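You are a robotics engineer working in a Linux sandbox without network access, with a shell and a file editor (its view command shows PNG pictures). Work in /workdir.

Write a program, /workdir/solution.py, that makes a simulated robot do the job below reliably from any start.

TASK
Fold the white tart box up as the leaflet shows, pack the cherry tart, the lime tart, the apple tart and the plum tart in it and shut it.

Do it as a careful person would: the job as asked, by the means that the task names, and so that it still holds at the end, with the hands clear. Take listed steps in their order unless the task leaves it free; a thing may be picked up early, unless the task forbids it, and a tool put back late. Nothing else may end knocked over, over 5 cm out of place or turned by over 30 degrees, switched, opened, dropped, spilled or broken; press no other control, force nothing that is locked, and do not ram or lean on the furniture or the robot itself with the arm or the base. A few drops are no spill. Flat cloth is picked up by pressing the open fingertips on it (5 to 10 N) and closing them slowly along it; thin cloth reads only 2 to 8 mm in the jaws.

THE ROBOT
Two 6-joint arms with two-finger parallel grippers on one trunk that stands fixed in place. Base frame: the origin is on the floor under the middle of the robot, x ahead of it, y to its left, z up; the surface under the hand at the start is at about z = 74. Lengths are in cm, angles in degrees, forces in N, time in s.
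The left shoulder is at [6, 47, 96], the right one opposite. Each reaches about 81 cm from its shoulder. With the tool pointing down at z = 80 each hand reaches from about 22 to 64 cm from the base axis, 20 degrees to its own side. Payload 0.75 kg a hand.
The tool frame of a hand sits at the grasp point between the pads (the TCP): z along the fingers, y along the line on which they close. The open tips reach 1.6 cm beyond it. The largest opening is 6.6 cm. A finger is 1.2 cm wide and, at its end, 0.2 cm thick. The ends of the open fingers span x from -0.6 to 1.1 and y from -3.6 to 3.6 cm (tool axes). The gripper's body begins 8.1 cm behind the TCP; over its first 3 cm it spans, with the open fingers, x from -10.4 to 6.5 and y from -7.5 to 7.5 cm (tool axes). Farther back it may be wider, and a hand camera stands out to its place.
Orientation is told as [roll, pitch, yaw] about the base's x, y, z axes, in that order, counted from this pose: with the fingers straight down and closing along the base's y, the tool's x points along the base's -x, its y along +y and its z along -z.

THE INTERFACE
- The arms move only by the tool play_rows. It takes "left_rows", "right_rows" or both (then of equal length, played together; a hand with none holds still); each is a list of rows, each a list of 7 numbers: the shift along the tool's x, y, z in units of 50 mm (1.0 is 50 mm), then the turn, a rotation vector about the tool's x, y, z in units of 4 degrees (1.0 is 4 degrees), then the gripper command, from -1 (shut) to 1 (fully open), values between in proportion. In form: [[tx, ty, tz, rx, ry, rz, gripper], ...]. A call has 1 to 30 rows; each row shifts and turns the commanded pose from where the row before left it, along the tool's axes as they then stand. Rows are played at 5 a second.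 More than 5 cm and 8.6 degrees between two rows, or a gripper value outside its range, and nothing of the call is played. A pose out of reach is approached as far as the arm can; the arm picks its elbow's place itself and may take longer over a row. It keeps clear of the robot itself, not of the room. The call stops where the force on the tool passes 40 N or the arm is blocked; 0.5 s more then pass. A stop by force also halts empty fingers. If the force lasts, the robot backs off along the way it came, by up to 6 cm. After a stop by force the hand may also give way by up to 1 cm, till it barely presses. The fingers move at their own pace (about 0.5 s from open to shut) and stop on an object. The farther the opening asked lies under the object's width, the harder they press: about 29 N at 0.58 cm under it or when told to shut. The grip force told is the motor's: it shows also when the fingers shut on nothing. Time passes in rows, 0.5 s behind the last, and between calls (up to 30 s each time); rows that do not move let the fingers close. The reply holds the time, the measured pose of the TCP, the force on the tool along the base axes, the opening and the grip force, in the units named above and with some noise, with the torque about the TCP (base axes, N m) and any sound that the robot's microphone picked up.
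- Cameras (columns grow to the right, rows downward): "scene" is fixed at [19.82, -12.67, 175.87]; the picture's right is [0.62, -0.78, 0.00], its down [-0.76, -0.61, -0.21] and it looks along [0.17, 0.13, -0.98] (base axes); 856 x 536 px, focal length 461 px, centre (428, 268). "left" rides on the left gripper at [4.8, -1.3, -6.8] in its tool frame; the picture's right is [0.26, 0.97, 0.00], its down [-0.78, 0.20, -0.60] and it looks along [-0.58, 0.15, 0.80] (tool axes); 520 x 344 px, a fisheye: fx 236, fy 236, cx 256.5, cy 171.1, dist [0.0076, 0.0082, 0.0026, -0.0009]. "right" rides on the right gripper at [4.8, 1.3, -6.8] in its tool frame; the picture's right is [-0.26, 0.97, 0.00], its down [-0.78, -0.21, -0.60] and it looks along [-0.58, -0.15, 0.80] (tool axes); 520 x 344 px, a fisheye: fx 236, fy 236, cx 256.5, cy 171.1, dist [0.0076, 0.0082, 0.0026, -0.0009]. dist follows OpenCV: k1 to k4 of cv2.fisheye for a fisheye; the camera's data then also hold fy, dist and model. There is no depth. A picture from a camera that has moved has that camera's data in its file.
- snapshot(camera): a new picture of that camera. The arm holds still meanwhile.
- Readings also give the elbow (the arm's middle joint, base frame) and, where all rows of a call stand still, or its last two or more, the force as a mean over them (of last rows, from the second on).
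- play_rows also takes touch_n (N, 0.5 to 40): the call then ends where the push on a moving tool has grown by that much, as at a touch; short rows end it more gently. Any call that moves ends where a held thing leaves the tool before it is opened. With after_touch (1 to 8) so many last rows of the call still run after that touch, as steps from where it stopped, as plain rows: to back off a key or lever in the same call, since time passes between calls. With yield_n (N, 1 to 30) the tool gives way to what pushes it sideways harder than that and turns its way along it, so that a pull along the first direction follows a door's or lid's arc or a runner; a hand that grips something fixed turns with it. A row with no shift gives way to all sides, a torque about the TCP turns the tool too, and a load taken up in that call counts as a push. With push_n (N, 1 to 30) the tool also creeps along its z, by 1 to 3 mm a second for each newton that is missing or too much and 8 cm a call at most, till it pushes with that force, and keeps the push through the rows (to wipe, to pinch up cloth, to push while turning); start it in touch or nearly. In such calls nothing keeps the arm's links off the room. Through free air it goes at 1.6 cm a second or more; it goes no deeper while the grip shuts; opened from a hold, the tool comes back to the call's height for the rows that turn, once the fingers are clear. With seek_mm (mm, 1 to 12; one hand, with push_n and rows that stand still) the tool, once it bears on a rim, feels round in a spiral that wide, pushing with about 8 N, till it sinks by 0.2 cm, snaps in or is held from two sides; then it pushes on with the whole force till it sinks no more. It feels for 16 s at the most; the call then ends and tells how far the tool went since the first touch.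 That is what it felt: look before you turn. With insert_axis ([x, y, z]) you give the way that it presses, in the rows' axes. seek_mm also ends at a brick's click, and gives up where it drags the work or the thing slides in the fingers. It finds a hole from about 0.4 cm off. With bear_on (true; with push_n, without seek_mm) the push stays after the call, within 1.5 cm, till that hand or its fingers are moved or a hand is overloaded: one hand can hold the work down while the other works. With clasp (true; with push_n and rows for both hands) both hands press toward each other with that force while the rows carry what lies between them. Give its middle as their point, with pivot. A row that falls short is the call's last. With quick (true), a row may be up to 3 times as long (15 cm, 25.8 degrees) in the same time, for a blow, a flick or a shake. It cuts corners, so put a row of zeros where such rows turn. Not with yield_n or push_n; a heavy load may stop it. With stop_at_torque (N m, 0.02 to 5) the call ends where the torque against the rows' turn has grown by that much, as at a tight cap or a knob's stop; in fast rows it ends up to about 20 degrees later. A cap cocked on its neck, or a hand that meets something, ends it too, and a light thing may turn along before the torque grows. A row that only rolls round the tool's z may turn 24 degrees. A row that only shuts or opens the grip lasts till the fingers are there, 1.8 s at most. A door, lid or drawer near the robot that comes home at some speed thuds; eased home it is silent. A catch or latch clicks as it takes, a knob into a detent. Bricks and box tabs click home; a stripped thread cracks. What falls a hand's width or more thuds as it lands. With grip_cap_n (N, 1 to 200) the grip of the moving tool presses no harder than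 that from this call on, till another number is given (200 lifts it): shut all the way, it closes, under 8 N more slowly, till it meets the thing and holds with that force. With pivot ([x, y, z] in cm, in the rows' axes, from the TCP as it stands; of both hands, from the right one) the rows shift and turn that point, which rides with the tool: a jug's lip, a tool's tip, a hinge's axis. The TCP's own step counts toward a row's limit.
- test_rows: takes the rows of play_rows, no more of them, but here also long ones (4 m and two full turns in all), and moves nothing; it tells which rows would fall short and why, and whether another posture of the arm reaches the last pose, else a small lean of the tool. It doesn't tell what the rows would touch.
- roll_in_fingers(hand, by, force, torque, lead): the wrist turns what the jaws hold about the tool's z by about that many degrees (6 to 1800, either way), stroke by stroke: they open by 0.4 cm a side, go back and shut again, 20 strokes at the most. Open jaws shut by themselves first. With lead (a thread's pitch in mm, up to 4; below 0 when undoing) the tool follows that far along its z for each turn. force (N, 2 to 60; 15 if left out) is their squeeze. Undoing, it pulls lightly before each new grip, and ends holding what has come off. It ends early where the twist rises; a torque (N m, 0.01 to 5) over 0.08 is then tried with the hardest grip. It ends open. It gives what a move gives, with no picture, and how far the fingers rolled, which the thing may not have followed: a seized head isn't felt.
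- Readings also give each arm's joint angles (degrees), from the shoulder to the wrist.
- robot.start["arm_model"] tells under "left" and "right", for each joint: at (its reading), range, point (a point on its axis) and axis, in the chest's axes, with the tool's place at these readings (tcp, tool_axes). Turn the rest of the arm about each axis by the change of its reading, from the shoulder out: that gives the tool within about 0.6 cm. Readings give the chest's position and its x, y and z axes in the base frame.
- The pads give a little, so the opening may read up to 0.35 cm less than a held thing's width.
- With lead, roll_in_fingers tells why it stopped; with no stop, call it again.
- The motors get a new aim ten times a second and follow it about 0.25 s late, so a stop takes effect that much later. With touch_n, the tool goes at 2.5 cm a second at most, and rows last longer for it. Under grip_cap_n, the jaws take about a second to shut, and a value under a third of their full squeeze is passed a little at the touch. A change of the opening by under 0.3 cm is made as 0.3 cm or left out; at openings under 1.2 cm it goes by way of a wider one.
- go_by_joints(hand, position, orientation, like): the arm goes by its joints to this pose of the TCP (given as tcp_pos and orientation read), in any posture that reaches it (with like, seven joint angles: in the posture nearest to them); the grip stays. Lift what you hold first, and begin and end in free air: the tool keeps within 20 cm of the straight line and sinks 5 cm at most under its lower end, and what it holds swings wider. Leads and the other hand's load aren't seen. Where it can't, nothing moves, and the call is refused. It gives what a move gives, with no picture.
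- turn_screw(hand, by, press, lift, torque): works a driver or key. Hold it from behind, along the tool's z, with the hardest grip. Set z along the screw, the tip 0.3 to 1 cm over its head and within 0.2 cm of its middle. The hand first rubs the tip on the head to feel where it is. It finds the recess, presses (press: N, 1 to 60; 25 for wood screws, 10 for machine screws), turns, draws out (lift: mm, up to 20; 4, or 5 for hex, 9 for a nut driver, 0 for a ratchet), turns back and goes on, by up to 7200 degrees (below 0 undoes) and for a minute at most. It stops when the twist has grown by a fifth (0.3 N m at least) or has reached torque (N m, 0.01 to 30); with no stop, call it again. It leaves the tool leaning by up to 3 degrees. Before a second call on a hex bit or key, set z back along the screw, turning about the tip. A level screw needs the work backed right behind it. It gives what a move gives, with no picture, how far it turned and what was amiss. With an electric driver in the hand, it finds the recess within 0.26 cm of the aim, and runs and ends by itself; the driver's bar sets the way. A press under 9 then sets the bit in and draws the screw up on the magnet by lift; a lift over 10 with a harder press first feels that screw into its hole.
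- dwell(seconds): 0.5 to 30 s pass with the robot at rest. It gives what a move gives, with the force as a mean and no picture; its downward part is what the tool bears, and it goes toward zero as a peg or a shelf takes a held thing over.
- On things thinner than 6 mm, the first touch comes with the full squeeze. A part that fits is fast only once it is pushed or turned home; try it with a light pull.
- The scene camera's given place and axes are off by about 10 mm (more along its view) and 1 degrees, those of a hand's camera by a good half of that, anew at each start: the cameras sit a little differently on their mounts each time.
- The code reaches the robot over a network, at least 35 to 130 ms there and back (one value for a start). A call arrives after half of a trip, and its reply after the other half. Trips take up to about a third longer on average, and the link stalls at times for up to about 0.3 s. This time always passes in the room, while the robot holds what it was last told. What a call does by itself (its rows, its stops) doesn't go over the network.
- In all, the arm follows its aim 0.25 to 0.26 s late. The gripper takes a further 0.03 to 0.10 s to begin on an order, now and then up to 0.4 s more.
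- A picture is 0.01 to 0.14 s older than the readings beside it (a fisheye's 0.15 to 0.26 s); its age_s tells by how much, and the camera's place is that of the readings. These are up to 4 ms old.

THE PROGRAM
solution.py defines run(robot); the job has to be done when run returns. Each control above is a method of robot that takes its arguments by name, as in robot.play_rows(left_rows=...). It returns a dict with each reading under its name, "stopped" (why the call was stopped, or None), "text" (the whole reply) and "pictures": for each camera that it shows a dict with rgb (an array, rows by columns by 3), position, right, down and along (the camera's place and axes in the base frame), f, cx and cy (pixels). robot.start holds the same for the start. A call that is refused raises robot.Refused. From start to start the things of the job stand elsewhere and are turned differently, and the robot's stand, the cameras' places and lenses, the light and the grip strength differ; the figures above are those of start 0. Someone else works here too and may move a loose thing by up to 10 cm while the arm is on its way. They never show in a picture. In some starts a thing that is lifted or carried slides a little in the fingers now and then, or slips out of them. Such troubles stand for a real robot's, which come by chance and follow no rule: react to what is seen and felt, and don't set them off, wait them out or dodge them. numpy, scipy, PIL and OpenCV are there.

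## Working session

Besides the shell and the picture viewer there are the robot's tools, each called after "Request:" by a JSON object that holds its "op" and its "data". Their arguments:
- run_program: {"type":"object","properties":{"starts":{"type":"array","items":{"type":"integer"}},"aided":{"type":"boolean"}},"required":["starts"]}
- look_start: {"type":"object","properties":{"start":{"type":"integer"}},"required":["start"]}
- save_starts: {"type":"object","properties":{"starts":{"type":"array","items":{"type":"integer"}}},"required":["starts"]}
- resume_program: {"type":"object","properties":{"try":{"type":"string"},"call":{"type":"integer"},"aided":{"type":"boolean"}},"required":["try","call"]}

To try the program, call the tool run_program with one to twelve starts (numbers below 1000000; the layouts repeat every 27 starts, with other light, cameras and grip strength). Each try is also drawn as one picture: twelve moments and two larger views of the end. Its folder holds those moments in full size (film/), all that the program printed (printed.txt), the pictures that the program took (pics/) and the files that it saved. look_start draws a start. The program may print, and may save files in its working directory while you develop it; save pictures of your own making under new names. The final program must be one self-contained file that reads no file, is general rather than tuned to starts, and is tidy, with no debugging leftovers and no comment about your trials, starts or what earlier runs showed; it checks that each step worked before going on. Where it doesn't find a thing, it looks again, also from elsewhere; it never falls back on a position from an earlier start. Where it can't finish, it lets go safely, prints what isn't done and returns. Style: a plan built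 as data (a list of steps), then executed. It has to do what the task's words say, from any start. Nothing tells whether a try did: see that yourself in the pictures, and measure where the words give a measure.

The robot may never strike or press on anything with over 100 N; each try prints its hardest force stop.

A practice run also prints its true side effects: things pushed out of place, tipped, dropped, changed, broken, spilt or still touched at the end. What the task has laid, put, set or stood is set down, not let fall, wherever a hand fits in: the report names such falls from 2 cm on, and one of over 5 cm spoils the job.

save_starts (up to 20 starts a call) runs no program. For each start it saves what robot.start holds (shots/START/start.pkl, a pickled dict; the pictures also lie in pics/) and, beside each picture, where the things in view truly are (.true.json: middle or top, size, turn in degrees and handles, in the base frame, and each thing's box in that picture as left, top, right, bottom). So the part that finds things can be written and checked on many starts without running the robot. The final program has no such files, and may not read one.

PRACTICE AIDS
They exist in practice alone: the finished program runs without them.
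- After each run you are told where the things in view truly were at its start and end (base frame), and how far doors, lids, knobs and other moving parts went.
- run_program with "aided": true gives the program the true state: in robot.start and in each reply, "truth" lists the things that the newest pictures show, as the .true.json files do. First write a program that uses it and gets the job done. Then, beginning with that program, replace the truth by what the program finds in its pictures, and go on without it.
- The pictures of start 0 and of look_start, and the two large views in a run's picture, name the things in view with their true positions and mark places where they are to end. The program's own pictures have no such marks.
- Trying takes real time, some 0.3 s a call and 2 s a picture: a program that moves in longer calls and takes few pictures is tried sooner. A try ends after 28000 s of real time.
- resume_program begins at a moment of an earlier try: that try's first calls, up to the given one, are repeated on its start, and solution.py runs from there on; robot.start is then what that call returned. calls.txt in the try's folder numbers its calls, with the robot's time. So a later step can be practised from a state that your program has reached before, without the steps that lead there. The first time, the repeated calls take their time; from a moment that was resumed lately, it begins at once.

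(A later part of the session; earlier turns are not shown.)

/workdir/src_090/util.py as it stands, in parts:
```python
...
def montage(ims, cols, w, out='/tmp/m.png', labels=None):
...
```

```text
start 1220: the program ran to its end; ended at 1071 s after 698 calls; force stops 0; side effects: none; picture: runs/090_start1220/film.png
truly, at the start (base frame, cm): white tart box middle [49.7, 1.5, 74.1], turned 170.0 degrees; cherry tart middle [35.5, 21.9, 74.9], turned 87.0 degrees; white tart box inside top [49.7, 1.3, 74.3], turned 170.0 degrees; lime tart middle [37.5, -39.1, 74.9], turned 25.0 degrees; apple tart middle [33.4, 29.9, 74.9], turned 143.0 degrees; plum tart middle [57.5, -40.2, 74.9], turned 137.0 degrees; white tart box right front ear middle [41.0, 13.9, 74.1], turned to -0.0 degrees (shut 90.0, open 0.0); white tart box right side middle [39.2, 3.3, 74.1], turned to -0.0 degrees (shut 90.0, open 0.0); white tart box right lid wing middle [36.6, -17.8, 74.1], turned to 0.0 degrees (shut 90.0, open 0.0); white tart box right back ear middle [37.4, -7.2, 74.1], turned to 0.0 degrees (shut 90.0, open 0.0); white tart box front wall middle [51.5, 12.0, 74.1], turned to -0.0 degrees (shut 90.0, open 0.0); white tart box lid middle [46.2, -19.2, 74.1], turned to 0.0 degrees (shut 90.0, open 0.0); white tart box wall top middle [52.0, 14.9, 74.1], turned to -0.0 degrees (shut 90.0, open 0.0); white tart box inner wall middle [52.5, 17.7, 74.1], turned to -0.0 degrees (shut 90.0, open 0.0); white tart box back wall middle [47.9, -9.1, 74.1], turned to -0.0 degrees (shut 90.0, open 0.0); white tart box lid flap middle [44.5, -28.8, 74.1], turned to 0.0 degrees (shut 90.0, open 0.0)
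truly, at the end (base frame, cm): white tart box wall top middle [40.6, 9.2, 79.3], turned to 88.4 degrees (shut 90.0, open 0.0); white tart box front wall middle [40.6, 9.5, 76.7], turned to 89.4 degrees (shut 90.0, open 0.0); white tart box inner wall middle [40.6, 8.8, 76.8], turned to 90.8 degrees (shut 90.0, open 0.0); white tart box lid flap middle [40.6, 8.3, 77.0], turned to 86.7 degrees (shut 90.0, open 0.0); white tart box lid middle [40.4, 0.6, 79.2], turned to 93.0 degrees (shut 90.0, open 0.0); white tart box right lid wing middle [32.7, 1.2, 77.2], turned to 90.5 degrees (shut 90.0, open 0.0); white tart box right side middle [32.2, 1.6, 76.7], turned to 89.3 degrees (shut 90.0, open 0.0); white tart box left side middle [48.6, 1.0, 76.7], turned to 89.3 degrees (shut 90.0, open 0.0); hand wheel middle [40.3, 39.8, 75.7], turned -90.0 degrees; white tart box back wall middle [40.1, -6.9, 76.7], turned to 87.6 degrees (shut 90.0, open 0.0); drain bung middle [51.8, 37.0, 77.1], turned -90.0 degrees; spindle holder middle [54.8, 37.0, 75.2], turned -90.0 degrees; press spindle middle [57.8, 37.0, 78.3], turned -90.0 degrees; thumb nut middle [44.3, 50.5, 74.7], turned -90.0 degrees; pressing plate middle [54.8, 48.0, 79.5], turned -90.0 degrees; basket handle middle [60.0, -51.8, 80.6], turned 0.0 degrees
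truly, parts that move: white tart box right front ear turns from 90 (shut) to 0 (open) degrees: -0 at the start, -15 to 172 on the way, 89.6 at the end; white tart box right side turns from 90 (shut) to 0 (open) degrees: -0 at the start, -0 to 141.8 on the way, 89.3 at the end; white tart box right lid wing turns from 90 (shut) to 0 (open) degrees: 0 at the start, 0 to 161.6 on the way, 90.5 at the end; white tart box right back ear turns from 90 (shut) to 0 (open) degrees: 0 at the start, -15 to 172 on the way, 89.5 at the end; white tart box front wall turns from 90 (shut) to 0 (open) degrees: -0 at the start, -0.2 to 91.3 on the way, 89.4 at the end; white tart box lid turns from 90 (shut) to 0 (open) degrees: 0 at the start, -0.3 to 93 on the way, 93 at the end; white tart box wall top turns from 90 (shut) to 0 (open) degrees: -0 at the start, -0.1 to 89.6 on the way, 88.4 at the end; white tart box inner wall turns from 90 (shut) to 0 (open) degrees: -0 at the start, -0 to 124.4 on the way, 90.8 at the end
The box is folded, packed and shut.

start 1221: the program ran to its end; ended at 974 s after 609 calls; force stops 0; side effects: none; picture: runs/090_start1221/film.png
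truly, at the start (base frame, cm): white tart box middle [46.8, 1.8, 74.1], turned -162.0 degrees; cherry tart middle [46.7, 30.9, 74.9], turned 121.0 degrees; white tart box inside top [46.9, 1.6, 74.3], turned -162.0 degrees; lime tart middle [39.4, -31.4, 74.9], turned -43.0 degrees; apple tart middle [62.5, 28.4, 74.9], turned 14.0 degrees; plum tart middle [69.8, -25.7, 74.9], turned 5.0 degrees; white tart box inner wall middle [41.7, 17.4, 74.1], turned to -0.0 degrees (shut 90.0, open 0.0); white tart box wall top middle [42.6, 14.7, 74.1], turned to -0.0 degrees (shut 90.0, open 0.0); white tart box right back ear middle [39.9, -11.7, 74.1], turned to 0.0 degrees (shut 90.0, open 0.0); white tart box front wall middle [43.5, 12.0, 74.1], turned to -0.0 degrees (shut 90.0, open 0.0); white tart box right front ear middle [33.3, 8.7, 74.1], turned to -0.0 degrees (shut 90.0, open 0.0); white tart box right side middle [36.6, -1.5, 74.1], turned to -0.0 degrees (shut 90.0, open 0.0); white tart box right lid wing middle [44.2, -21.4, 74.1], turned to 0.0 degrees (shut 90.0, open 0.0); white tart box left front ear middle [53.7, 15.3, 74.1], turned to -0.0 degrees (shut 90.0, open 0.0); white tart box back wall middle [50.1, -8.4, 74.1], turned to -0.0 degrees (shut 90.0, open 0.0); white tart box lid middle [53.3, -18.1, 74.1], turned to 0.0 degrees (shut 90.0, open 0.0)
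truly, at the end (base frame, cm): white tart box inside top [39.5, 2.3, 74.3], turned -180.0 degrees; white tart box wall top middle [39.5, 10.4, 79.3], turned to 89.0 degrees (shut 90.0, open 0.0); white tart box front wall middle [39.5, 10.7, 76.7], turned to 89.4 degrees (shut 90.0, open 0.0); white tart box inner wall middle [39.5, 10.0, 76.7], turned to 90.2 degrees (shut 90.0, open 0.0); white tart box lid middle [39.5, 1.8, 78.9], turned to 94.2 degrees (shut 90.0, open 0.0); white tart box right side middle [31.4, 2.5, 76.7], turned to 89.6 degrees (shut 90.0, open 0.0); white tart box right lid wing middle [31.8, 2.1, 76.9], turned to 89.4 degrees (shut 90.0, open 0.0); white tart box left side middle [47.7, 2.5, 76.7], turned to 89.6 degrees (shut 90.0, open 0.0); white tart box back wall middle [39.5, -5.7, 76.7], turned to 88.2 degrees (shut 90.0, open 0.0); hand wheel middle [40.3, 44.8, 75.7], turned -90.0 degrees; drain bung middle [51.8, 42.0, 77.1], turned -90.0 degrees; spindle holder middle [54.8, 42.0, 75.2], turned -90.0 degrees; press spindle middle [57.8, 42.0, 78.3], turned -90.0 degrees; thumb nut middle [44.3, 55.5, 74.7], turned -90.0 degrees; pressing plate middle [54.8, 53.0, 79.5], turned -90.0 degrees; basket handle middle [60.0, -46.8, 80.6], turned 0.0 degrees
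truly, parts that move: white tart box inner wall turns from 90 (shut) to 0 (open) degrees: -0 at the start, -0 to 124.3 on the way, 90.2 at the end; white tart box wall top turns from 90 (shut) to 0 (open) degrees: -0 at the start, -0 to 90.1 on the way, 89 at the end; white tart box right back ear turns from 90 (shut) to 0 (open) degrees: 0 at the start, -25.5 to 172 on the way, 90.2 at the end; white tart box front wall turns from 90 (shut) to 0 (open) degrees: -0 at the start, -0.2 to 90.6 on the way, 89.4 at the end; white tart box right front ear turns from 90 (shut) to 0 (open) degrees: -0 at the start, -25.5 to 172 on the way, 89.6 at the end; white tart box right side turns from 90 (shut) to 0 (open) degrees: -0 at the start, -0 to 145.6 on the way, 89.6 at the end; white tart box right lid wing turns from 90 (shut) to 0 (open) degrees: 0 at the start, 0 to 159.7 on the way, 89.4 at the end; white tart box left front ear turns from 90 (shut) to 0 (open) degrees: -0 at the start, -18.3 to 172 on the way, 89.6 at the end
The box is folded, packed and shut.

start 1223: the program ran to its end; ended at 940 s after 576 calls; force stops 0; side effects: none; picture: runs/090_start1223/film.png
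truly, at the start (base frame, cm): white tart box middle [51.2, 0.2, 74.1], turned 175.0 degrees; cherry tart middle [36.0, 28.2, 74.9], turned 167.0 degrees; white tart box inside top [51.2, 0.1, 74.3], turned 175.0 degrees; lime tart middle [65.6, -33.4, 74.9], turned 61.0 degrees; apple tart middle [47.0, 25.3, 74.9], turned -4.0 degrees; plum tart middle [38.6, -37.9, 74.9], turned 130.0 degrees; white tart box right lid wing middle [39.8, -20.1, 74.1], turned to 0.0 degrees (shut 90.0, open 0.0); white tart box right front ear middle [41.5, 11.9, 74.1], turned to -0.0 degrees (shut 90.0, open 0.0); white tart box right back ear middle [39.7, -9.5, 74.1], turned to 0.0 degrees (shut 90.0, open 0.0); white tart box right side middle [40.6, 1.1, 74.1], turned to -0.0 degrees (shut 90.0, open 0.0); white tart box lid middle [49.4, -20.6, 74.1], turned to 0.0 degrees (shut 90.0, open 0.0); white tart box lid flap middle [48.6, -30.3, 74.1], turned to 0.0 degrees (shut 90.0, open 0.0); white tart box back wall middle [50.3, -10.5, 74.1], turned to -0.0 degrees (shut 90.0, open 0.0); white tart box front wall middle [52.2, 10.9, 74.1], turned to -0.0 degrees (shut 90.0, open 0.0); white tart box wall top middle [52.4, 13.8, 74.1], turned to -0.0 degrees (shut 90.0, open 0.0); white tart box inner wall middle [52.7, 16.6, 74.1], turned to -0.0 degrees (shut 90.0, open 0.0)
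truly, at the end (base frame, cm): white tart box inside top [41.4, 1.9, 74.3], turned 178.0 degrees; white tart box wall top middle [41.7, 9.9, 79.3], turned to 89.2 degrees (shut 90.0, open 0.0); white tart box front wall middle [41.7, 10.2, 76.7], turned to 89.4 degrees (shut 90.0, open 0.0); white tart box inner wall middle [41.7, 9.5, 76.7], turned to 90.0 degrees (shut 90.0, open 0.0); white tart box lid flap middle [41.7, 9.1, 76.5], turned to 85.2 degrees (shut 90.0, open 0.0); white tart box lid middle [41.3, 1.4, 78.9], turned to 94.6 degrees (shut 90.0, open 0.0); white tart box right side middle [33.2, 2.4, 76.7], turned to 89.6 degrees (shut 90.0, open 0.0); white tart box right lid wing middle [33.6, 1.9, 77.0], turned to 89.8 degrees (shut 90.0, open 0.0); white tart box left side middle [49.5, 1.7, 76.7], turned to 89.6 degrees (shut 90.0, open 0.0); press spindle middle [52.8, 37.0, 78.3], turned -90.0 degrees; spindle holder middle [49.8, 37.0, 75.2], turned -90.0 degrees; hand wheel middle [35.3, 39.8, 75.7], turned -90.0 degrees; white tart box back wall middle [41.0, -6.2, 76.7], turned to 87.7 degrees (shut 90.0, open 0.0); pressing plate middle [49.8, 48.0, 79.5], turned -90.0 degrees; thumb nut middle [39.3, 50.5, 74.7], turned -90.0 degrees; thumb nut middle [32.3, 50.5, 74.7], turned -90.0 degrees
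truly, parts that move: white tart box right lid wing turns from 90 (shut) to 0 (open) degrees: 0 at the start, 0 to 161.2 on the way, 89.8 at the end; white tart box right front ear turns from 90 (shut) to 0 (open) degrees: -0 at the start, -22.2 to 172 on the way, 89.6 at the end; white tart box right back ear turns from 90 (shut) to 0 (open) degrees: 0 at the start, -22.4 to 172 on the way, 89.5 at the end; white tart box right side turns from 90 (shut) to 0 (open) degrees: -0 at the start, -0 to 146.8 on the way, 89.6 at the end; white tart box lid turns from 90 (shut) to 0 (open) degrees: 0 at the start, -0.8 to 94.6 on the way, 94.6 at the end; white tart box lid flap turns from 90 (shut) to 0 (open) degrees: 0 at the start, 0 to 107.4 on the way, 85.2 at the end; white tart box back wall turns from 90 (shut) to 0 (open) degrees: -0 at the start, -1.1 to 90.6 on the way, 87.7 at the end; white tart box front wall turns from 90 (shut) to 0 (open) degrees: -0 at the start, -0.2 to 90.9 on the way, 89.4 at the end
The box is folded, packed and shut.

start 1226: the program ran to its end; ended at 929 s after 592 calls; force stops 0; side effects: none; picture: runs/090_start1226/film.png
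truly, at the start (base frame, cm): white tart box middle [47.1, -0.4, 74.1], turned -166.0 degrees; cherry tart middle [39.6, 27.2, 74.9], turned 133.0 degrees; white tart box inside top [47.2, -0.6, 74.3], turned -166.0 degrees; lime tart middle [37.4, -30.0, 74.9], turned -157.0 degrees; apple tart middle [65.7, 15.0, 74.9], turned 24.0 degrees; plum tart middle [58.5, -39.4, 74.9], turned -131.0 degrees; white tart box right lid wing middle [43.0, -23.4, 74.1], turned to 0.0 degrees (shut 90.0, open 0.0); white tart box inner wall middle [43.0, 15.6, 74.1], turned to -0.0 degrees (shut 90.0, open 0.0); white tart box wall top middle [43.7, 12.8, 74.1], turned to -0.0 degrees (shut 90.0, open 0.0); white tart box front wall middle [44.5, 10.0, 74.1], turned to -0.0 degrees (shut 90.0, open 0.0); white tart box right front ear middle [34.1, 7.4, 74.1], turned to -0.0 degrees (shut 90.0, open 0.0); white tart box lid middle [52.3, -20.7, 74.1], turned to 0.0 degrees (shut 90.0, open 0.0); white tart box right back ear middle [39.4, -13.4, 74.1], turned to 0.0 degrees (shut 90.0, open 0.0); white tart box lid flap middle [54.7, -30.1, 74.1], turned to 0.0 degrees (shut 90.0, open 0.0); white tart box left front ear middle [54.8, 12.7, 74.1], turned to -0.0 degrees (shut 90.0, open 0.0); white tart box back wall middle [49.8, -10.8, 74.1], turned to -0.0 degrees (shut 90.0, open 0.0)
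truly, at the end (base frame, cm): white tart box middle [40.1, 2.5, 74.1], turned -179.0 degrees; white tart box inside top [40.1, 2.3, 74.3], turned -179.0 degrees; white tart box wall top middle [39.9, 10.3, 79.3], turned to 90.3 degrees (shut 90.0, open 0.0); white tart box front wall middle [39.9, 10.7, 76.7], turned to 89.4 degrees (shut 90.0, open 0.0); white tart box inner wall middle [39.9, 9.9, 76.7], turned to 88.9 degrees (shut 90.0, open 0.0); white tart box lid middle [40.1, 1.8, 78.9], turned to 94.7 degrees (shut 90.0, open 0.0); white tart box right side middle [31.9, 2.3, 76.7], turned to 89.7 degrees (shut 90.0, open 0.0); white tart box right lid wing middle [32.4, 1.8, 76.9], turned to 90.0 degrees (shut 90.0, open 0.0); white tart box left side middle [48.2, 2.7, 76.7], turned to 89.7 degrees (shut 90.0, open 0.0); hand wheel middle [40.3, 39.8, 75.7], turned -90.0 degrees; drain bung middle [51.8, 37.0, 77.1], turned -90.0 degrees; white tart box back wall middle [40.2, -5.8, 76.7], turned to 87.7 degrees (shut 90.0, open 0.0); spindle holder middle [54.8, 37.0, 75.2], turned -90.0 degrees; press spindle middle [57.8, 37.0, 78.3], turned -90.0 degrees; thumb nut middle [44.3, 50.5, 74.7], turned -90.0 degrees; pressing plate middle [54.8, 48.0, 79.5], turned -90.0 degrees
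truly, parts that move: white tart box right lid wing turns from 90 (shut) to 0 (open) degrees: 0 at the start, 0 to 161.1 on the way, 90 at the end; white tart box inner wall turns from 90 (shut) to 0 (open) degrees: -0 at the start, -0 to 123.1 on the way, 88.9 at the end; white tart box wall top turns from 90 (shut) to 0 (open) degrees: -0 at the start, -0 to 91.8 on the way, 90.3 at the end; white tart box front wall turns from 90 (shut) to 0 (open) degrees: -0 at the start, -0.2 to 91.1 on the way, 89.4 at the end; white tart box right front ear turns from 90 (shut) to 0 (open) degrees: -0 at the start, -15.1 to 172 on the way, 89.6 at the end; white tart box lid turns from 90 (shut) to 0 (open) degrees: 0 at the start, -0.3 to 94.8 on the way, 94.7 at the end; white tart box right back ear turns from 90 (shut) to 0 (open) degrees: 0 at the start, -15 to 172 on the way, 89.5 at the end; white tart box lid flap turns from 90 (shut) to 0 (open) degrees: 0 at the start, 0 to 110.8 on the way, 85 at the end
Trying again to pack the lime tart: the lime tart is not under the hand
The box is folded, packed and shut.

start 1228: the program ran to its end; ended at 907 s after 571 calls; force stops 0; side effects: none; picture: runs/090_start1228/film.png
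truly, at the start (base frame, cm): white tart box middle [38.8, 4.7, 74.1], turned 166.0 degrees; cherry tart middle [36.0, 32.2, 74.9], turned -83.0 degrees; white tart box inside top [38.8, 4.6, 74.3], turned 166.0 degrees; lime tart middle [40.4, -31.6, 74.9], turned 25.0 degrees; apple tart middle [67.8, 19.0, 74.9], turned 132.0 degrees; plum tart middle [50.7, -27.3, 74.9], turned 105.0 degrees; white tart box lid middle [33.6, -15.6, 74.1], turned to 0.0 degrees (shut 90.0, open 0.0); white tart box right lid wing middle [24.2, -13.5, 74.1], turned to 0.0 degrees (shut 90.0, open 0.0); white tart box lid flap middle [31.2, -25.0, 74.1], turned to 0.0 degrees (shut 90.0, open 0.0); white tart box back wall middle [36.2, -5.7, 74.1], turned to -0.0 degrees (shut 90.0, open 0.0); white tart box left lid wing middle [42.9, -18.3, 74.1], turned to 0.0 degrees (shut 90.0, open 0.0); white tart box right back ear middle [25.8, -3.0, 74.1], turned to 0.0 degrees (shut 90.0, open 0.0); white tart box right front ear middle [31.1, 17.8, 74.1], turned to -0.0 degrees (shut 90.0, open 0.0); white tart box left back ear middle [46.5, -8.3, 74.1], turned to 0.0 degrees (shut 90.0, open 0.0); white tart box right side middle [28.4, 7.4, 74.1], turned to -0.0 degrees (shut 90.0, open 0.0); white tart box front wall middle [41.5, 15.1, 74.1], turned to -0.0 degrees (shut 90.0, open 0.0)
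truly, at the end (base frame, cm): white tart box inside top [39.4, 2.0, 74.3], turned -179.0 degrees; white tart box wall top middle [39.2, 10.0, 79.3], turned to 88.1 degrees (shut 90.0, open 0.0); white tart box front wall middle [39.2, 10.3, 76.7], turned to 89.4 degrees (shut 90.0, open 0.0); white tart box inner wall middle [39.2, 9.6, 76.8], turned to 91.1 degrees (shut 90.0, open 0.0); white tart box lid middle [39.4, 1.4, 78.9], turned to 94.6 degrees (shut 90.0, open 0.0); white tart box right side middle [31.2, 1.9, 76.7], turned to 89.6 degrees (shut 90.0, open 0.0); white tart box right lid wing middle [31.7, 1.5, 77.0], turned to 89.0 degrees (shut 90.0, open 0.0); white tart box left side middle [47.6, 2.3, 76.7], turned to 89.6 degrees (shut 90.0, open 0.0); white tart box back wall middle [39.6, -6.1, 76.7], turned to 87.7 degrees (shut 90.0, open 0.0); hand wheel middle [35.3, 44.8, 75.7], turned -90.0 degrees; press spindle middle [52.8, 42.0, 78.3], turned -90.0 degrees; spindle holder middle [49.8, 42.0, 75.2], turned -90.0 degrees; pressing plate middle [49.8, 53.0, 79.5], turned -90.0 degrees; basket handle middle [55.0, -46.8, 80.6], turned 0.0 degrees; basket handle middle [55.0, -51.2, 80.6], turned 0.0 degrees; handle holder middle [55.0, -49.0, 75.1], turned 0.0 degrees
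truly, parts that move: white tart box lid turns from 90 (shut) to 0 (open) degrees: 0 at the start, -0.3 to 94.6 on the way, 94.6 at the end; white tart box right lid wing turns from 90 (shut) to 0 (open) degrees: 0 at the start, 0 to 159.9 on the way, 89 at the end; white tart box lid flap turns from 90 (shut) to 0 (open) degrees: 0 at the start, 0 to 108.4 on the way, 85.1 at the end; white tart box back wall turns from 90 (shut) to 0 (open) degrees: -0 at the start, -1.1 to 90.6 on the way, 87.7 at the end; white tart box left lid wing turns from 90 (shut) to 0 (open) degrees: 0 at the start, 0 to 162.5 on the way, 91.2 at the end; white tart box right back ear turns from 90 (shut) to 0 (open) degrees: 0 at the start, -28.2 to 172 on the way, 89.7 at the end; white tart box right front ear turns from 90 (shut) to 0 (open) degrees: -0 at the start, -28.3 to 172 on the way, 89.6 at the end; white tart box left back ear turns from 90 (shut) to 0 (open) degrees: 0 at the start, -16 to 172 on the way, 89.7 at the end
The box is folded, packed and shut.

start 1231: the program ran to its end; ended at 984 s after 601 calls; force stops 0; side effects: none; picture: runs/090_start1231/film.png
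truly, at the start (base frame, cm): white tart box middle [48.7, 0.1, 74.1], turned -170.0 degrees; cherry tart middle [42.4, 27.7, 74.9], turned 16.0 degrees; white tart box inside top [48.7, -0.1, 74.3], turned -170.0 degrees; lime tart middle [43.8, -39.7, 74.9], turned 109.0 degrees; apple tart middle [60.5, 24.3, 74.9], turned 118.0 degrees; plum tart middle [54.1, -40.0, 74.9], turned -162.0 degrees; white tart box right front ear middle [36.3, 8.8, 74.1], turned to -0.0 degrees (shut 90.0, open 0.0); white tart box right lid wing middle [42.8, -22.5, 74.1], turned to 0.0 degrees (shut 90.0, open 0.0); white tart box right back ear middle [39.9, -12.3, 74.1], turned to 0.0 degrees (shut 90.0, open 0.0); white tart box inner wall middle [45.8, 16.3, 74.1], turned to -0.0 degrees (shut 90.0, open 0.0); white tart box wall top middle [46.3, 13.5, 74.1], turned to -0.0 degrees (shut 90.0, open 0.0); white tart box front wall middle [46.8, 10.7, 74.1], turned to -0.0 degrees (shut 90.0, open 0.0); white tart box right side middle [38.1, -1.7, 74.1], turned to -0.0 degrees (shut 90.0, open 0.0); white tart box lid middle [52.2, -20.5, 74.1], turned to 0.0 degrees (shut 90.0, open 0.0); white tart box back wall middle [50.5, -10.5, 74.1], turned to -0.0 degrees (shut 90.0, open 0.0); white tart box lid flap middle [53.9, -30.1, 74.1], turned to 0.0 degrees (shut 90.0, open 0.0)
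truly, at the end (base frame, cm): white tart box wall top middle [39.2, 10.4, 79.3], turned to 88.7 degrees (shut 90.0, open 0.0); white tart box front wall middle [39.2, 10.8, 76.7], turned to 89.4 degrees (shut 90.0, open 0.0); white tart box inner wall middle [39.3, 10.0, 76.7], turned to 90.5 degrees (shut 90.0, open 0.0); white tart box lid middle [39.4, 1.9, 79.0], turned to 93.8 degrees (shut 90.0, open 0.0); white tart box right side middle [31.2, 2.4, 76.7], turned to 89.5 degrees (shut 90.0, open 0.0); white tart box left side middle [47.6, 2.7, 76.7], turned to 89.5 degrees (shut 90.0, open 0.0); hand wheel middle [40.3, 39.8, 75.7], turned -90.0 degrees; white tart box back wall middle [39.6, -5.7, 76.7], turned to 88.2 degrees (shut 90.0, open 0.0); drain bung middle [51.8, 37.0, 77.1], turned -90.0 degrees; spindle holder middle [54.8, 37.0, 75.2], turned -90.0 degrees; press spindle middle [57.8, 37.0, 78.3], turned -90.0 degrees; pressing plate middle [54.8, 48.0, 79.5], turned -90.0 degrees
truly, parts that move: white tart box right front ear turns from 90 (shut) to 0 (open) degrees: -0 at the start, -21.1 to 172 on the way, 89.6 at the end; white tart box right lid wing turns from 90 (shut) to 0 (open) degrees: 0 at the start, 0 to 159.3 on the way, 89.9 at the end; white tart box right back ear turns from 90 (shut) to 0 (open) degrees: 0 at the start, -21 to 172 on the way, 89.5 at the end; white tart box inner wall turns from 90 (shut) to 0 (open) degrees: -0 at the start, -0 to 123.8 on the way, 90.5 at the end; white tart box wall top turns from 90 (shut) to 0 (open) degrees: -0 at the start, -0 to 89.2 on the way, 88.7 at the end; white tart box front wall turns from 90 (shut) to 0 (open) degrees: -0 at the start, -0.2 to 90.5 on the way, 89.4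 at the end; white tart box right side turns from 90 (shut) to 0 (open) degrees: -0 at the start, -0 to 144 on the way, 89.5 at the end; white tart box lid turns from 90 (shut) to 0 (open) degrees: 0 at the start, -0.3 to 93.8 on the way, 93.8 at the end
The box is folded, packed and shut.

start 1235: the program ran to its end; ended at 942 s after 599 calls; force stops 0; side effects: none; picture: runs/090_start1235/film.png
truly, at the start (base frame, cm): white tart box middle [49.4, 2.0, 74.1], turned -169.0 degrees; cherry tart middle [42.7, 28.0, 74.9], turned 85.0 degrees; white tart box inside top [49.4, 1.8, 74.3], turned -169.0 degrees; lime tart middle [42.7, -32.8, 74.9], turned -76.0 degrees; apple tart middle [53.8, 28.4, 74.9], turned 61.0 degrees; plum tart middle [63.2, -37.6, 74.9], turned -53.0 degrees; white tart box right front ear middle [36.9, 10.6, 74.1], turned to -0.0 degrees (shut 90.0, open 0.0); white tart box inner wall middle [46.4, 18.2, 74.1], turned to -0.0 degrees (shut 90.0, open 0.0); white tart box wall top middle [46.9, 15.4, 74.1], turned to -0.0 degrees (shut 90.0, open 0.0); white tart box front wall middle [47.4, 12.5, 74.1], turned to -0.0 degrees (shut 90.0, open 0.0); white tart box right back ear middle [40.8, -10.5, 74.1], turned to 0.0 degrees (shut 90.0, open 0.0); white tart box right side middle [38.8, 0.0, 74.1], turned to 0.0 degrees (shut 90.0, open 0.0); white tart box right lid wing middle [43.8, -20.7, 74.1], turned to 0.0 degrees (shut 90.0, open 0.0); white tart box left front ear middle [57.9, 14.5, 74.1], turned to -0.0 degrees (shut 90.0, open 0.0); white tart box back wall middle [51.3, -8.6, 74.1], turned to -0.0 degrees (shut 90.0, open 0.0); white tart box lid middle [53.2, -18.6, 74.1], turned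 to 0.0 degrees (shut 90.0, open 0.0)
truly, at the end (base frame, cm): white tart box wall top middle [44.7, 10.7, 79.3], turned to 89.7 degrees (shut 90.0, open 0.0); white tart box front wall middle [44.7, 11.0, 76.7], turned to 89.4 degrees (shut 90.0, open 0.0); white tart box inner wall middle [44.7, 10.3, 76.7], turned to 89.5 degrees (shut 90.0, open 0.0); white tart box lid flap middle [44.7, 9.8, 76.8], turned to 86.1 degrees (shut 90.0, open 0.0); white tart box lid middle [45.3, 2.1, 79.1], turned to 93.6 degrees (shut 90.0, open 0.0); white tart box right lid wing middle [37.6, 1.9, 77.1], turned to 90.8 degrees (shut 90.0, open 0.0); white tart box right side middle [37.1, 2.3, 76.7], turned to 89.6 degrees (shut 90.0, open 0.0); white tart box left side middle [53.4, 3.4, 76.7], turned to 89.5 degrees (shut 90.0, open 0.0); white tart box back wall middle [45.8, -5.4, 76.7], turned to 87.6 degrees (shut 90.0, open 0.0); hand wheel middle [45.3, 44.8, 75.7], turned -90.0 degrees; drain bung middle [56.8, 42.0, 77.1], turned -90.0 degrees; spindle holder middle [59.8, 42.0, 75.2], turned -90.0 degrees; press spindle middle [62.8, 42.0, 78.3], turned -90.0 degrees; thumb nut middle [42.3, 55.5, 74.7], turned -90.0 degrees; pressing plate middle [59.8, 53.0, 79.5], turned -90.0 degrees; basket handle middle [65.0, -46.8, 80.6], turned 0.0 degrees
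truly, parts that move: white tart box right front ear turns from 90 (shut) to 0 (open) degrees: -0 at the start, -17.8 to 172 on the way, 89.6 at the end; white tart box inner wall turns from 90 (shut) to 0 (open) degrees: -0 at the start, -0 to 124.7 on the way, 89.5 at the end; white tart box wall top turns from 90 (shut) to 0 (open) degrees: -0 at the start, -0 to 91.1 on the way, 89.7 at the end; white tart box front wall turns from 90 (shut) to 0 (open) degrees: -0 at the start, -0.2 to 91.1 on the way, 89.4 at the end; white tart box right back ear turns from 90 (shut) to 0 (open) degrees: 0 at the start, -17.8 to 172 on the way, 89.4 at the end; white tart box right side turns from 90 (shut) to 0 (open) degrees: 0 at the start, 0 to 142.8 on the way, 89.6 at the end; white tart box right lid wing turns from 90 (shut) to 0 (open) degrees: 0 at the start, 0 to 162 on the way, 90.8 at the end; white tart box left front ear turns from 90 (shut) to 0 (open) degrees: -0 at the start, -13.1 to 172 on the way, 89.6 at the end
The box is folded, packed and shut.

start 1238: the program ran to its end; ended at 1021 s after 629 calls; force stops 0; side effects: none; picture: runs/090_start1238/film.png
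truly, at the start (base frame, cm): white tart box middle [48.2, -0.8, 74.1], turned -165.0 degrees; cherry tart middle [47.8, 33.0, 74.9], turned -155.0 degrees; white tart box inside top [48.3, -1.0, 74.3], turned -165.0 degrees; lime tart middle [43.2, -35.4, 74.9], turned 121.0 degrees; apple tart middle [63.9, 29.5, 74.9], turned -68.0 degrees; plum tart middle [70.0, -32.9, 74.9], turned 2.0 degrees; white tart box right front ear middle [35.1, 6.9, 74.1], turned to -0.0 degrees (shut 90.0, open 0.0); white tart box right back ear middle [40.6, -13.9, 74.1], turned to 0.0 degrees (shut 90.0, open 0.0); white tart box wall top middle [44.7, 12.4, 74.1], turned to -0.0 degrees (shut 90.0, open 0.0); white tart box inner wall middle [44.0, 15.1, 74.1], turned to -0.0 degrees (shut 90.0, open 0.0); white tart box front wall middle [45.5, 9.6, 74.1], turned to -0.0 degrees (shut 90.0, open 0.0); white tart box right side middle [37.9, -3.5, 74.1], turned to -0.0 degrees (shut 90.0, open 0.0); white tart box right lid wing middle [44.3, -23.8, 74.1], turned to 0.0 degrees (shut 90.0, open 0.0); white tart box back wall middle [50.9, -11.2, 74.1], turned to -0.0 degrees (shut 90.0, open 0.0); white tart box left front ear middle [55.8, 12.3, 74.1], turned to -0.0 degrees (shut 90.0, open 0.0); white tart box lid middle [53.6, -21.0, 74.1], turned to 0.0 degrees (shut 90.0, open 0.0)
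truly, at the end (base frame, cm): white tart box inside top [39.6, 2.1, 74.3], turned -178.0 degrees; white tart box wall top middle [39.4, 10.1, 79.3], turned to 87.4 degrees (shut 90.0, open 0.0); white tart box front wall middle [39.4, 10.4, 76.7], turned to 89.4 degrees (shut 90.0, open 0.0); white tart box inner wall middle [39.4, 9.7, 76.8], turned to 91.8 degrees (shut 90.0, open 0.0); white tart box lid middle [39.6, 1.6, 79.0], turned to 93.7 degrees (shut 90.0, open 0.0); white tart box right side middle [31.5, 2.0, 76.7], turned to 89.6 degrees (shut 90.0, open 0.0); white tart box right lid wing middle [31.9, 1.6, 77.0], turned to 88.4 degrees (shut 90.0, open 0.0); white tart box left side middle [47.8, 2.5, 76.7], turned to 89.6 degrees (shut 90.0, open 0.0); white tart box back wall middle [39.9, -6.0, 76.7], turned to 88.5 degrees (shut 90.0, open 0.0); hand wheel middle [40.3, 44.8, 75.7], turned -90.0 degrees; drain bung middle [51.8, 42.0, 77.1], turned -90.0 degrees; spindle holder middle [54.8, 42.0, 75.2], turned -90.0 degrees; press spindle middle [57.8, 42.0, 78.3], turned -90.0 degrees; pressing plate middle [54.8, 53.0, 79.5], turned -90.0 degrees; basket handle middle [60.0, -46.8, 80.6], turned 0.0 degrees; basket handle middle [60.0, -51.2, 80.6], turned 0.0 degrees
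truly, parts that move: white tart box right front ear turns from 90 (shut) to 0 (open) degrees: -0 at the start, -12.8 to 172 on the way, 89.6 at the end; white tart box right back ear turns from 90 (shut) to 0 (open) degrees: 0 at the start, -12.7 to 172 on the way, 90.6 at the end; white tart box wall top turns from 90 (shut) to 0 (open) degrees: -0 at the start, -0 to 88.3 on the way, 87.4 at the end; white tart box inner wall turns from 90 (shut) to 0 (open) degrees: -0 at the start, -0 to 126.9 on the way, 91.8 at the end; white tart box front wall turns from 90 (shut) to 0 (open) degrees: -0 at the start, -0.2 to 90.6 on the way, 89.4 at the end; white tart box right side turns from 90 (shut) to 0 (open) degrees: -0 at the start, -0 to 140.8 on the way, 89.6 at the end; white tart box right lid wing turns from 90 (shut) to 0 (open) degrees: 0 at the start, 0 to 161.4 on the way, 88.4 at the end; white tart box back wall turns from 90 (shut) to 0 (open) degrees: -0 at the start, -1.3 to 90.6 on the way, 88.5 at the end
The box is folded, packed and shut.

start 1240: the program ran to its end; ended at 938 s after 618 calls; force stops 0; side effects: none; picture: runs/090_start1240/film.png
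truly, at the start (base frame, cm): white tart box middle [42.2, -8.0, 74.1], turned -148.0 degrees; cherry tart middle [36.2, 24.1, 74.9], turned 113.0 degrees; white tart box inside top [42.3, -8.1, 74.3], turned -148.0 degrees; lime tart middle [34.6, -35.3, 74.9], turned -97.0 degrees; apple tart middle [57.0, 22.7, 74.9], turned -1.0 degrees; plum tart middle [51.3, -39.9, 74.9], turned 74.0 degrees; white tart box right back ear middle [38.8, -22.7, 74.1], turned to 0.0 degrees (shut 90.0, open 0.0); white tart box right lid wing middle [45.3, -31.1, 74.1], turned to 0.0 degrees (shut 90.0, open 0.0); white tart box back wall middle [47.9, -17.0, 74.1], turned to -0.0 degrees (shut 90.0, open 0.0); white tart box right side middle [33.1, -13.7, 74.1], turned to -0.0 degrees (shut 90.0, open 0.0); white tart box lid middle [53.3, -25.7, 74.1], turned to 0.0 degrees (shut 90.0, open 0.0); white tart box inner wall middle [33.4, 6.0, 74.1], turned to -0.0 degrees (shut 90.0, open 0.0); white tart box wall top middle [34.9, 3.6, 74.1], turned to -0.0 degrees (shut 90.0, open 0.0); basket handle middle [55.0, -46.8, 80.6], turned 0.0 degrees; white tart box front wall middle [36.5, 1.1, 74.1], turned to -0.0 degrees (shut 90.0, open 0.0); white tart box left front ear middle [45.5, 6.8, 74.1], turned to -0.0 degrees (shut 90.0, open 0.0)
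truly, at the end (base frame, cm): white tart box wall top middle [40.0, 10.3, 79.3], turned to 88.6 degrees (shut 90.0, open 0.0); white tart box front wall middle [40.0, 10.7, 76.7], turned to 89.4 degrees (shut 90.0, open 0.0); white tart box inner wall middle [40.0, 10.0, 76.8], turned to 90.6 degrees (shut 90.0, open 0.0); white tart box lid middle [39.9, 1.8, 79.0], turned to 94.1 degrees (shut 90.0, open 0.0); white tart box right side middle [31.8, 2.5, 76.7], turned to 89.5 degrees (shut 90.0, open 0.0); white tart box right lid wing middle [32.2, 2.1, 77.0], turned to 89.3 degrees (shut 90.0, open 0.0); white tart box left side middle [48.1, 2.5, 76.7], turned to 89.5 degrees (shut 90.0, open 0.0); white tart box back wall middle [39.9, -5.8, 76.7], turned to 87.6 degrees (shut 90.0, open 0.0); drain bung middle [46.8, 42.0, 77.1], turned -90.0 degrees; press spindle middle [52.8, 42.0, 78.3], turned -90.0 degrees; spindle holder middle [49.8, 42.0, 75.2], turned -90.0 degrees; hand wheel middle [35.3, 44.8, 75.7], turned -90.0 degrees; pressing plate middle [49.8, 53.0, 79.5], turned -90.0 degrees; basket handle middle [55.0, -46.8, 80.6], turned 0.0 degrees; thumb nut middle [32.3, 55.5, 74.7], turned -90.0 degrees; basket handle middle [55.0, -51.2, 80.6], turned 0.0 degrees
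truly, parts that move: white tart box right back ear turns from 90 (shut) to 0 (open) degrees: 0 at the start, -27.9 to 172 on the way, 89.7 at the end; white tart box right lid wing turns from 90 (shut) to 0 (open) degrees: 0 at the start, 0 to 159.4 on the way, 89.3 at the end; white tart box back wall turns from 90 (shut) to 0 (open) degrees: -0 at the start, -1.3 to 90.6 on the way, 87.6 at the end; white tart box right side turns from 90 (shut) to 0 (open) degrees: -0 at the start, -0 to 146.8 on the way, 89.5 at the end; white tart box lid turns from 90 (shut) to 0 (open) degrees: 0 at the start, -1.9 to 94.1 on the way, 94.1 at the end; white tart box inner wall turns from 90 (shut) to 0 (open) degrees: -0 at the start, -0 to 123 on the way, 90.6 at the end; white tart box wall top turns from 90 (shut) to 0 (open) degrees: -0 at the start, -0 to 90.1 on the way, 88.6 at the end; white tart box front wall turns from 90 (shut) to 0 (open) degrees: -0 at the start, -0.2 to 90.7 on the way, 89.4 at the end
Trying again to pack the lime tart: the lime tart is not under the hand
The box is folded, packed and shut.
```

View /workdir/runs/090_start1235/film.png

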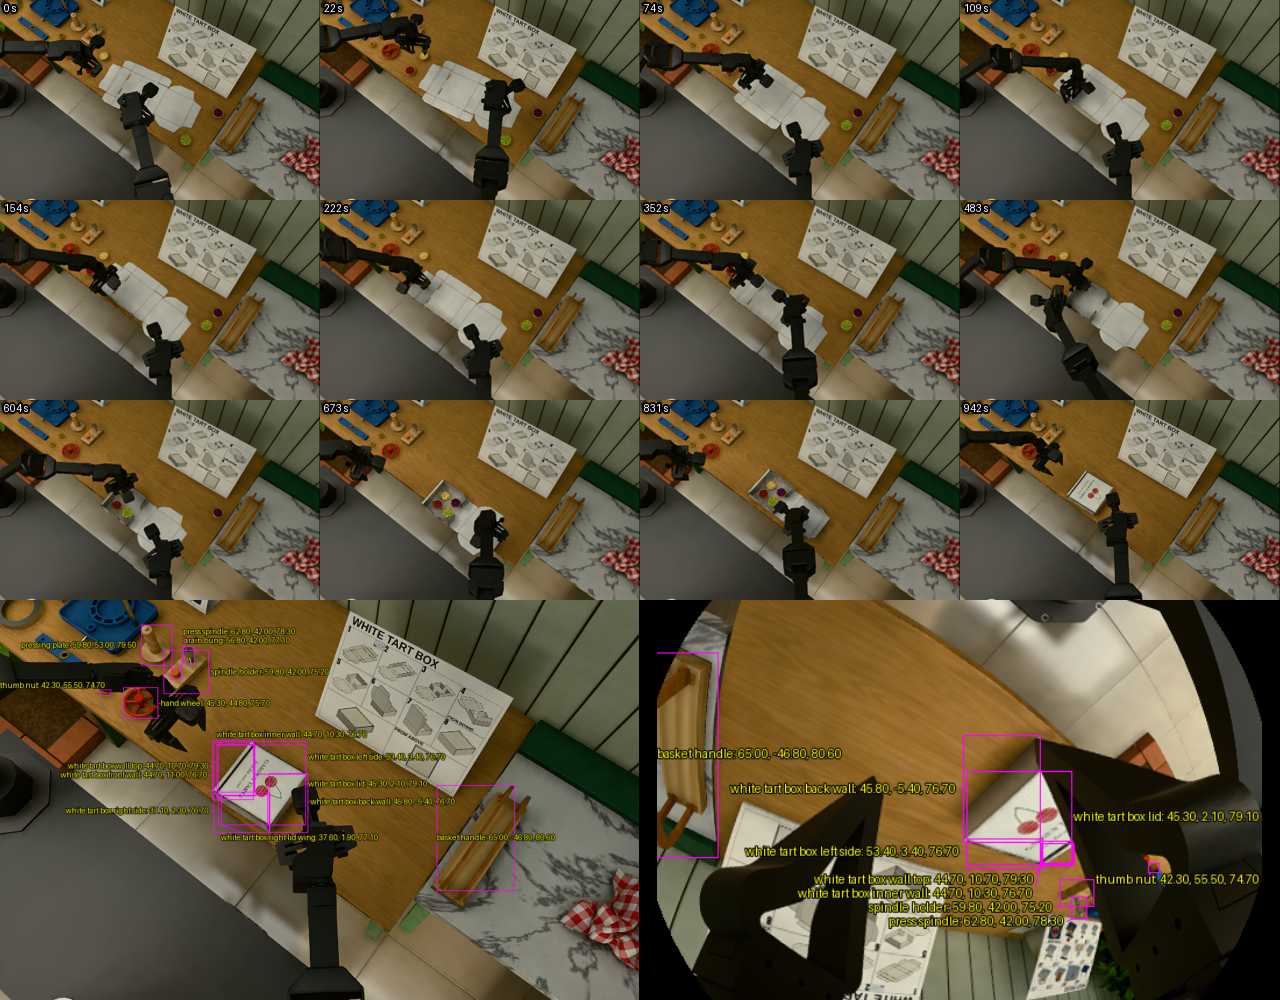

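```bash
cd /workdir/runs; ls 090_start1235 090_start1235/film; ls 090_start1235/pics | tail -24 | tr '\n' ' '
```

```text
090_start1235:
calls.txt
film
film.png
pics
printed.txt
solution.py

090_start1235/film:
00_0s.png
01_22s.png
02_74s.png
03_109s.png
04_154s.png
05_222s.png
06_352s.png
07_483s.png
08_604s.png
09_673s.png
10_831s.png
11_942s.png
607_left.json 607_left.png 608_right.json 608_right.png 610_left.json 610_left.png 611_right.json 611_right.png 614_left.json 614_left.png 615_right.json 615_right.png 624_left.json 624_left.png 625_right.json 625_right.png 646_left.json 646_left.png 647_right.json 647_right.png 652_left.json 652_left.png 653_right.json 653_right.png 
```

```bash
cd /workdir/src; cat > chk.py <<'E'
# chk.py RUNPREFIX : for each try, the last view into the open box and the final frame
import sys
from util import *
ims=[];lab=[]
for f in sorted(glob.glob(f'/workdir/runs/{sys.argv[1]}_start*')):
    left=sorted(glob.glob(f+'/pics/*_left.png'),key=lambda p:int(os.path.basename(p).split('_')[0]))
    def tarts(p):
        a=np.array(Image.open(p).convert('RGB')).astype(int)[100:300,150:400]
        return ((a[...,1]>a[...,0]+8)&(a[...,1]>a[...,2]*1.8)&(a[...,1]>60)).sum()
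    p=next((p for p in left[::-1] if tarts(p)>120),left[-2])
    a=Image.open(p).convert('RGB').crop((130,70,410,320)); e=Image.open(sorted(glob.glob(f+'/film/*.png'))[-1]).convert('RGB')
    s=e.width/856; e=e.crop(tuple(int(v*s) for v in (210,130,490,380)))
    ims+=[a,e]; lab+=[f[-4:]+' '+os.path.basename(p)[:3]+'/'+os.path.basename(left[-1])[:3],'end']
montage(ims,6,270,labels=lab)
E
python3 chk.py 090
```

```text
(1620, 964)
```

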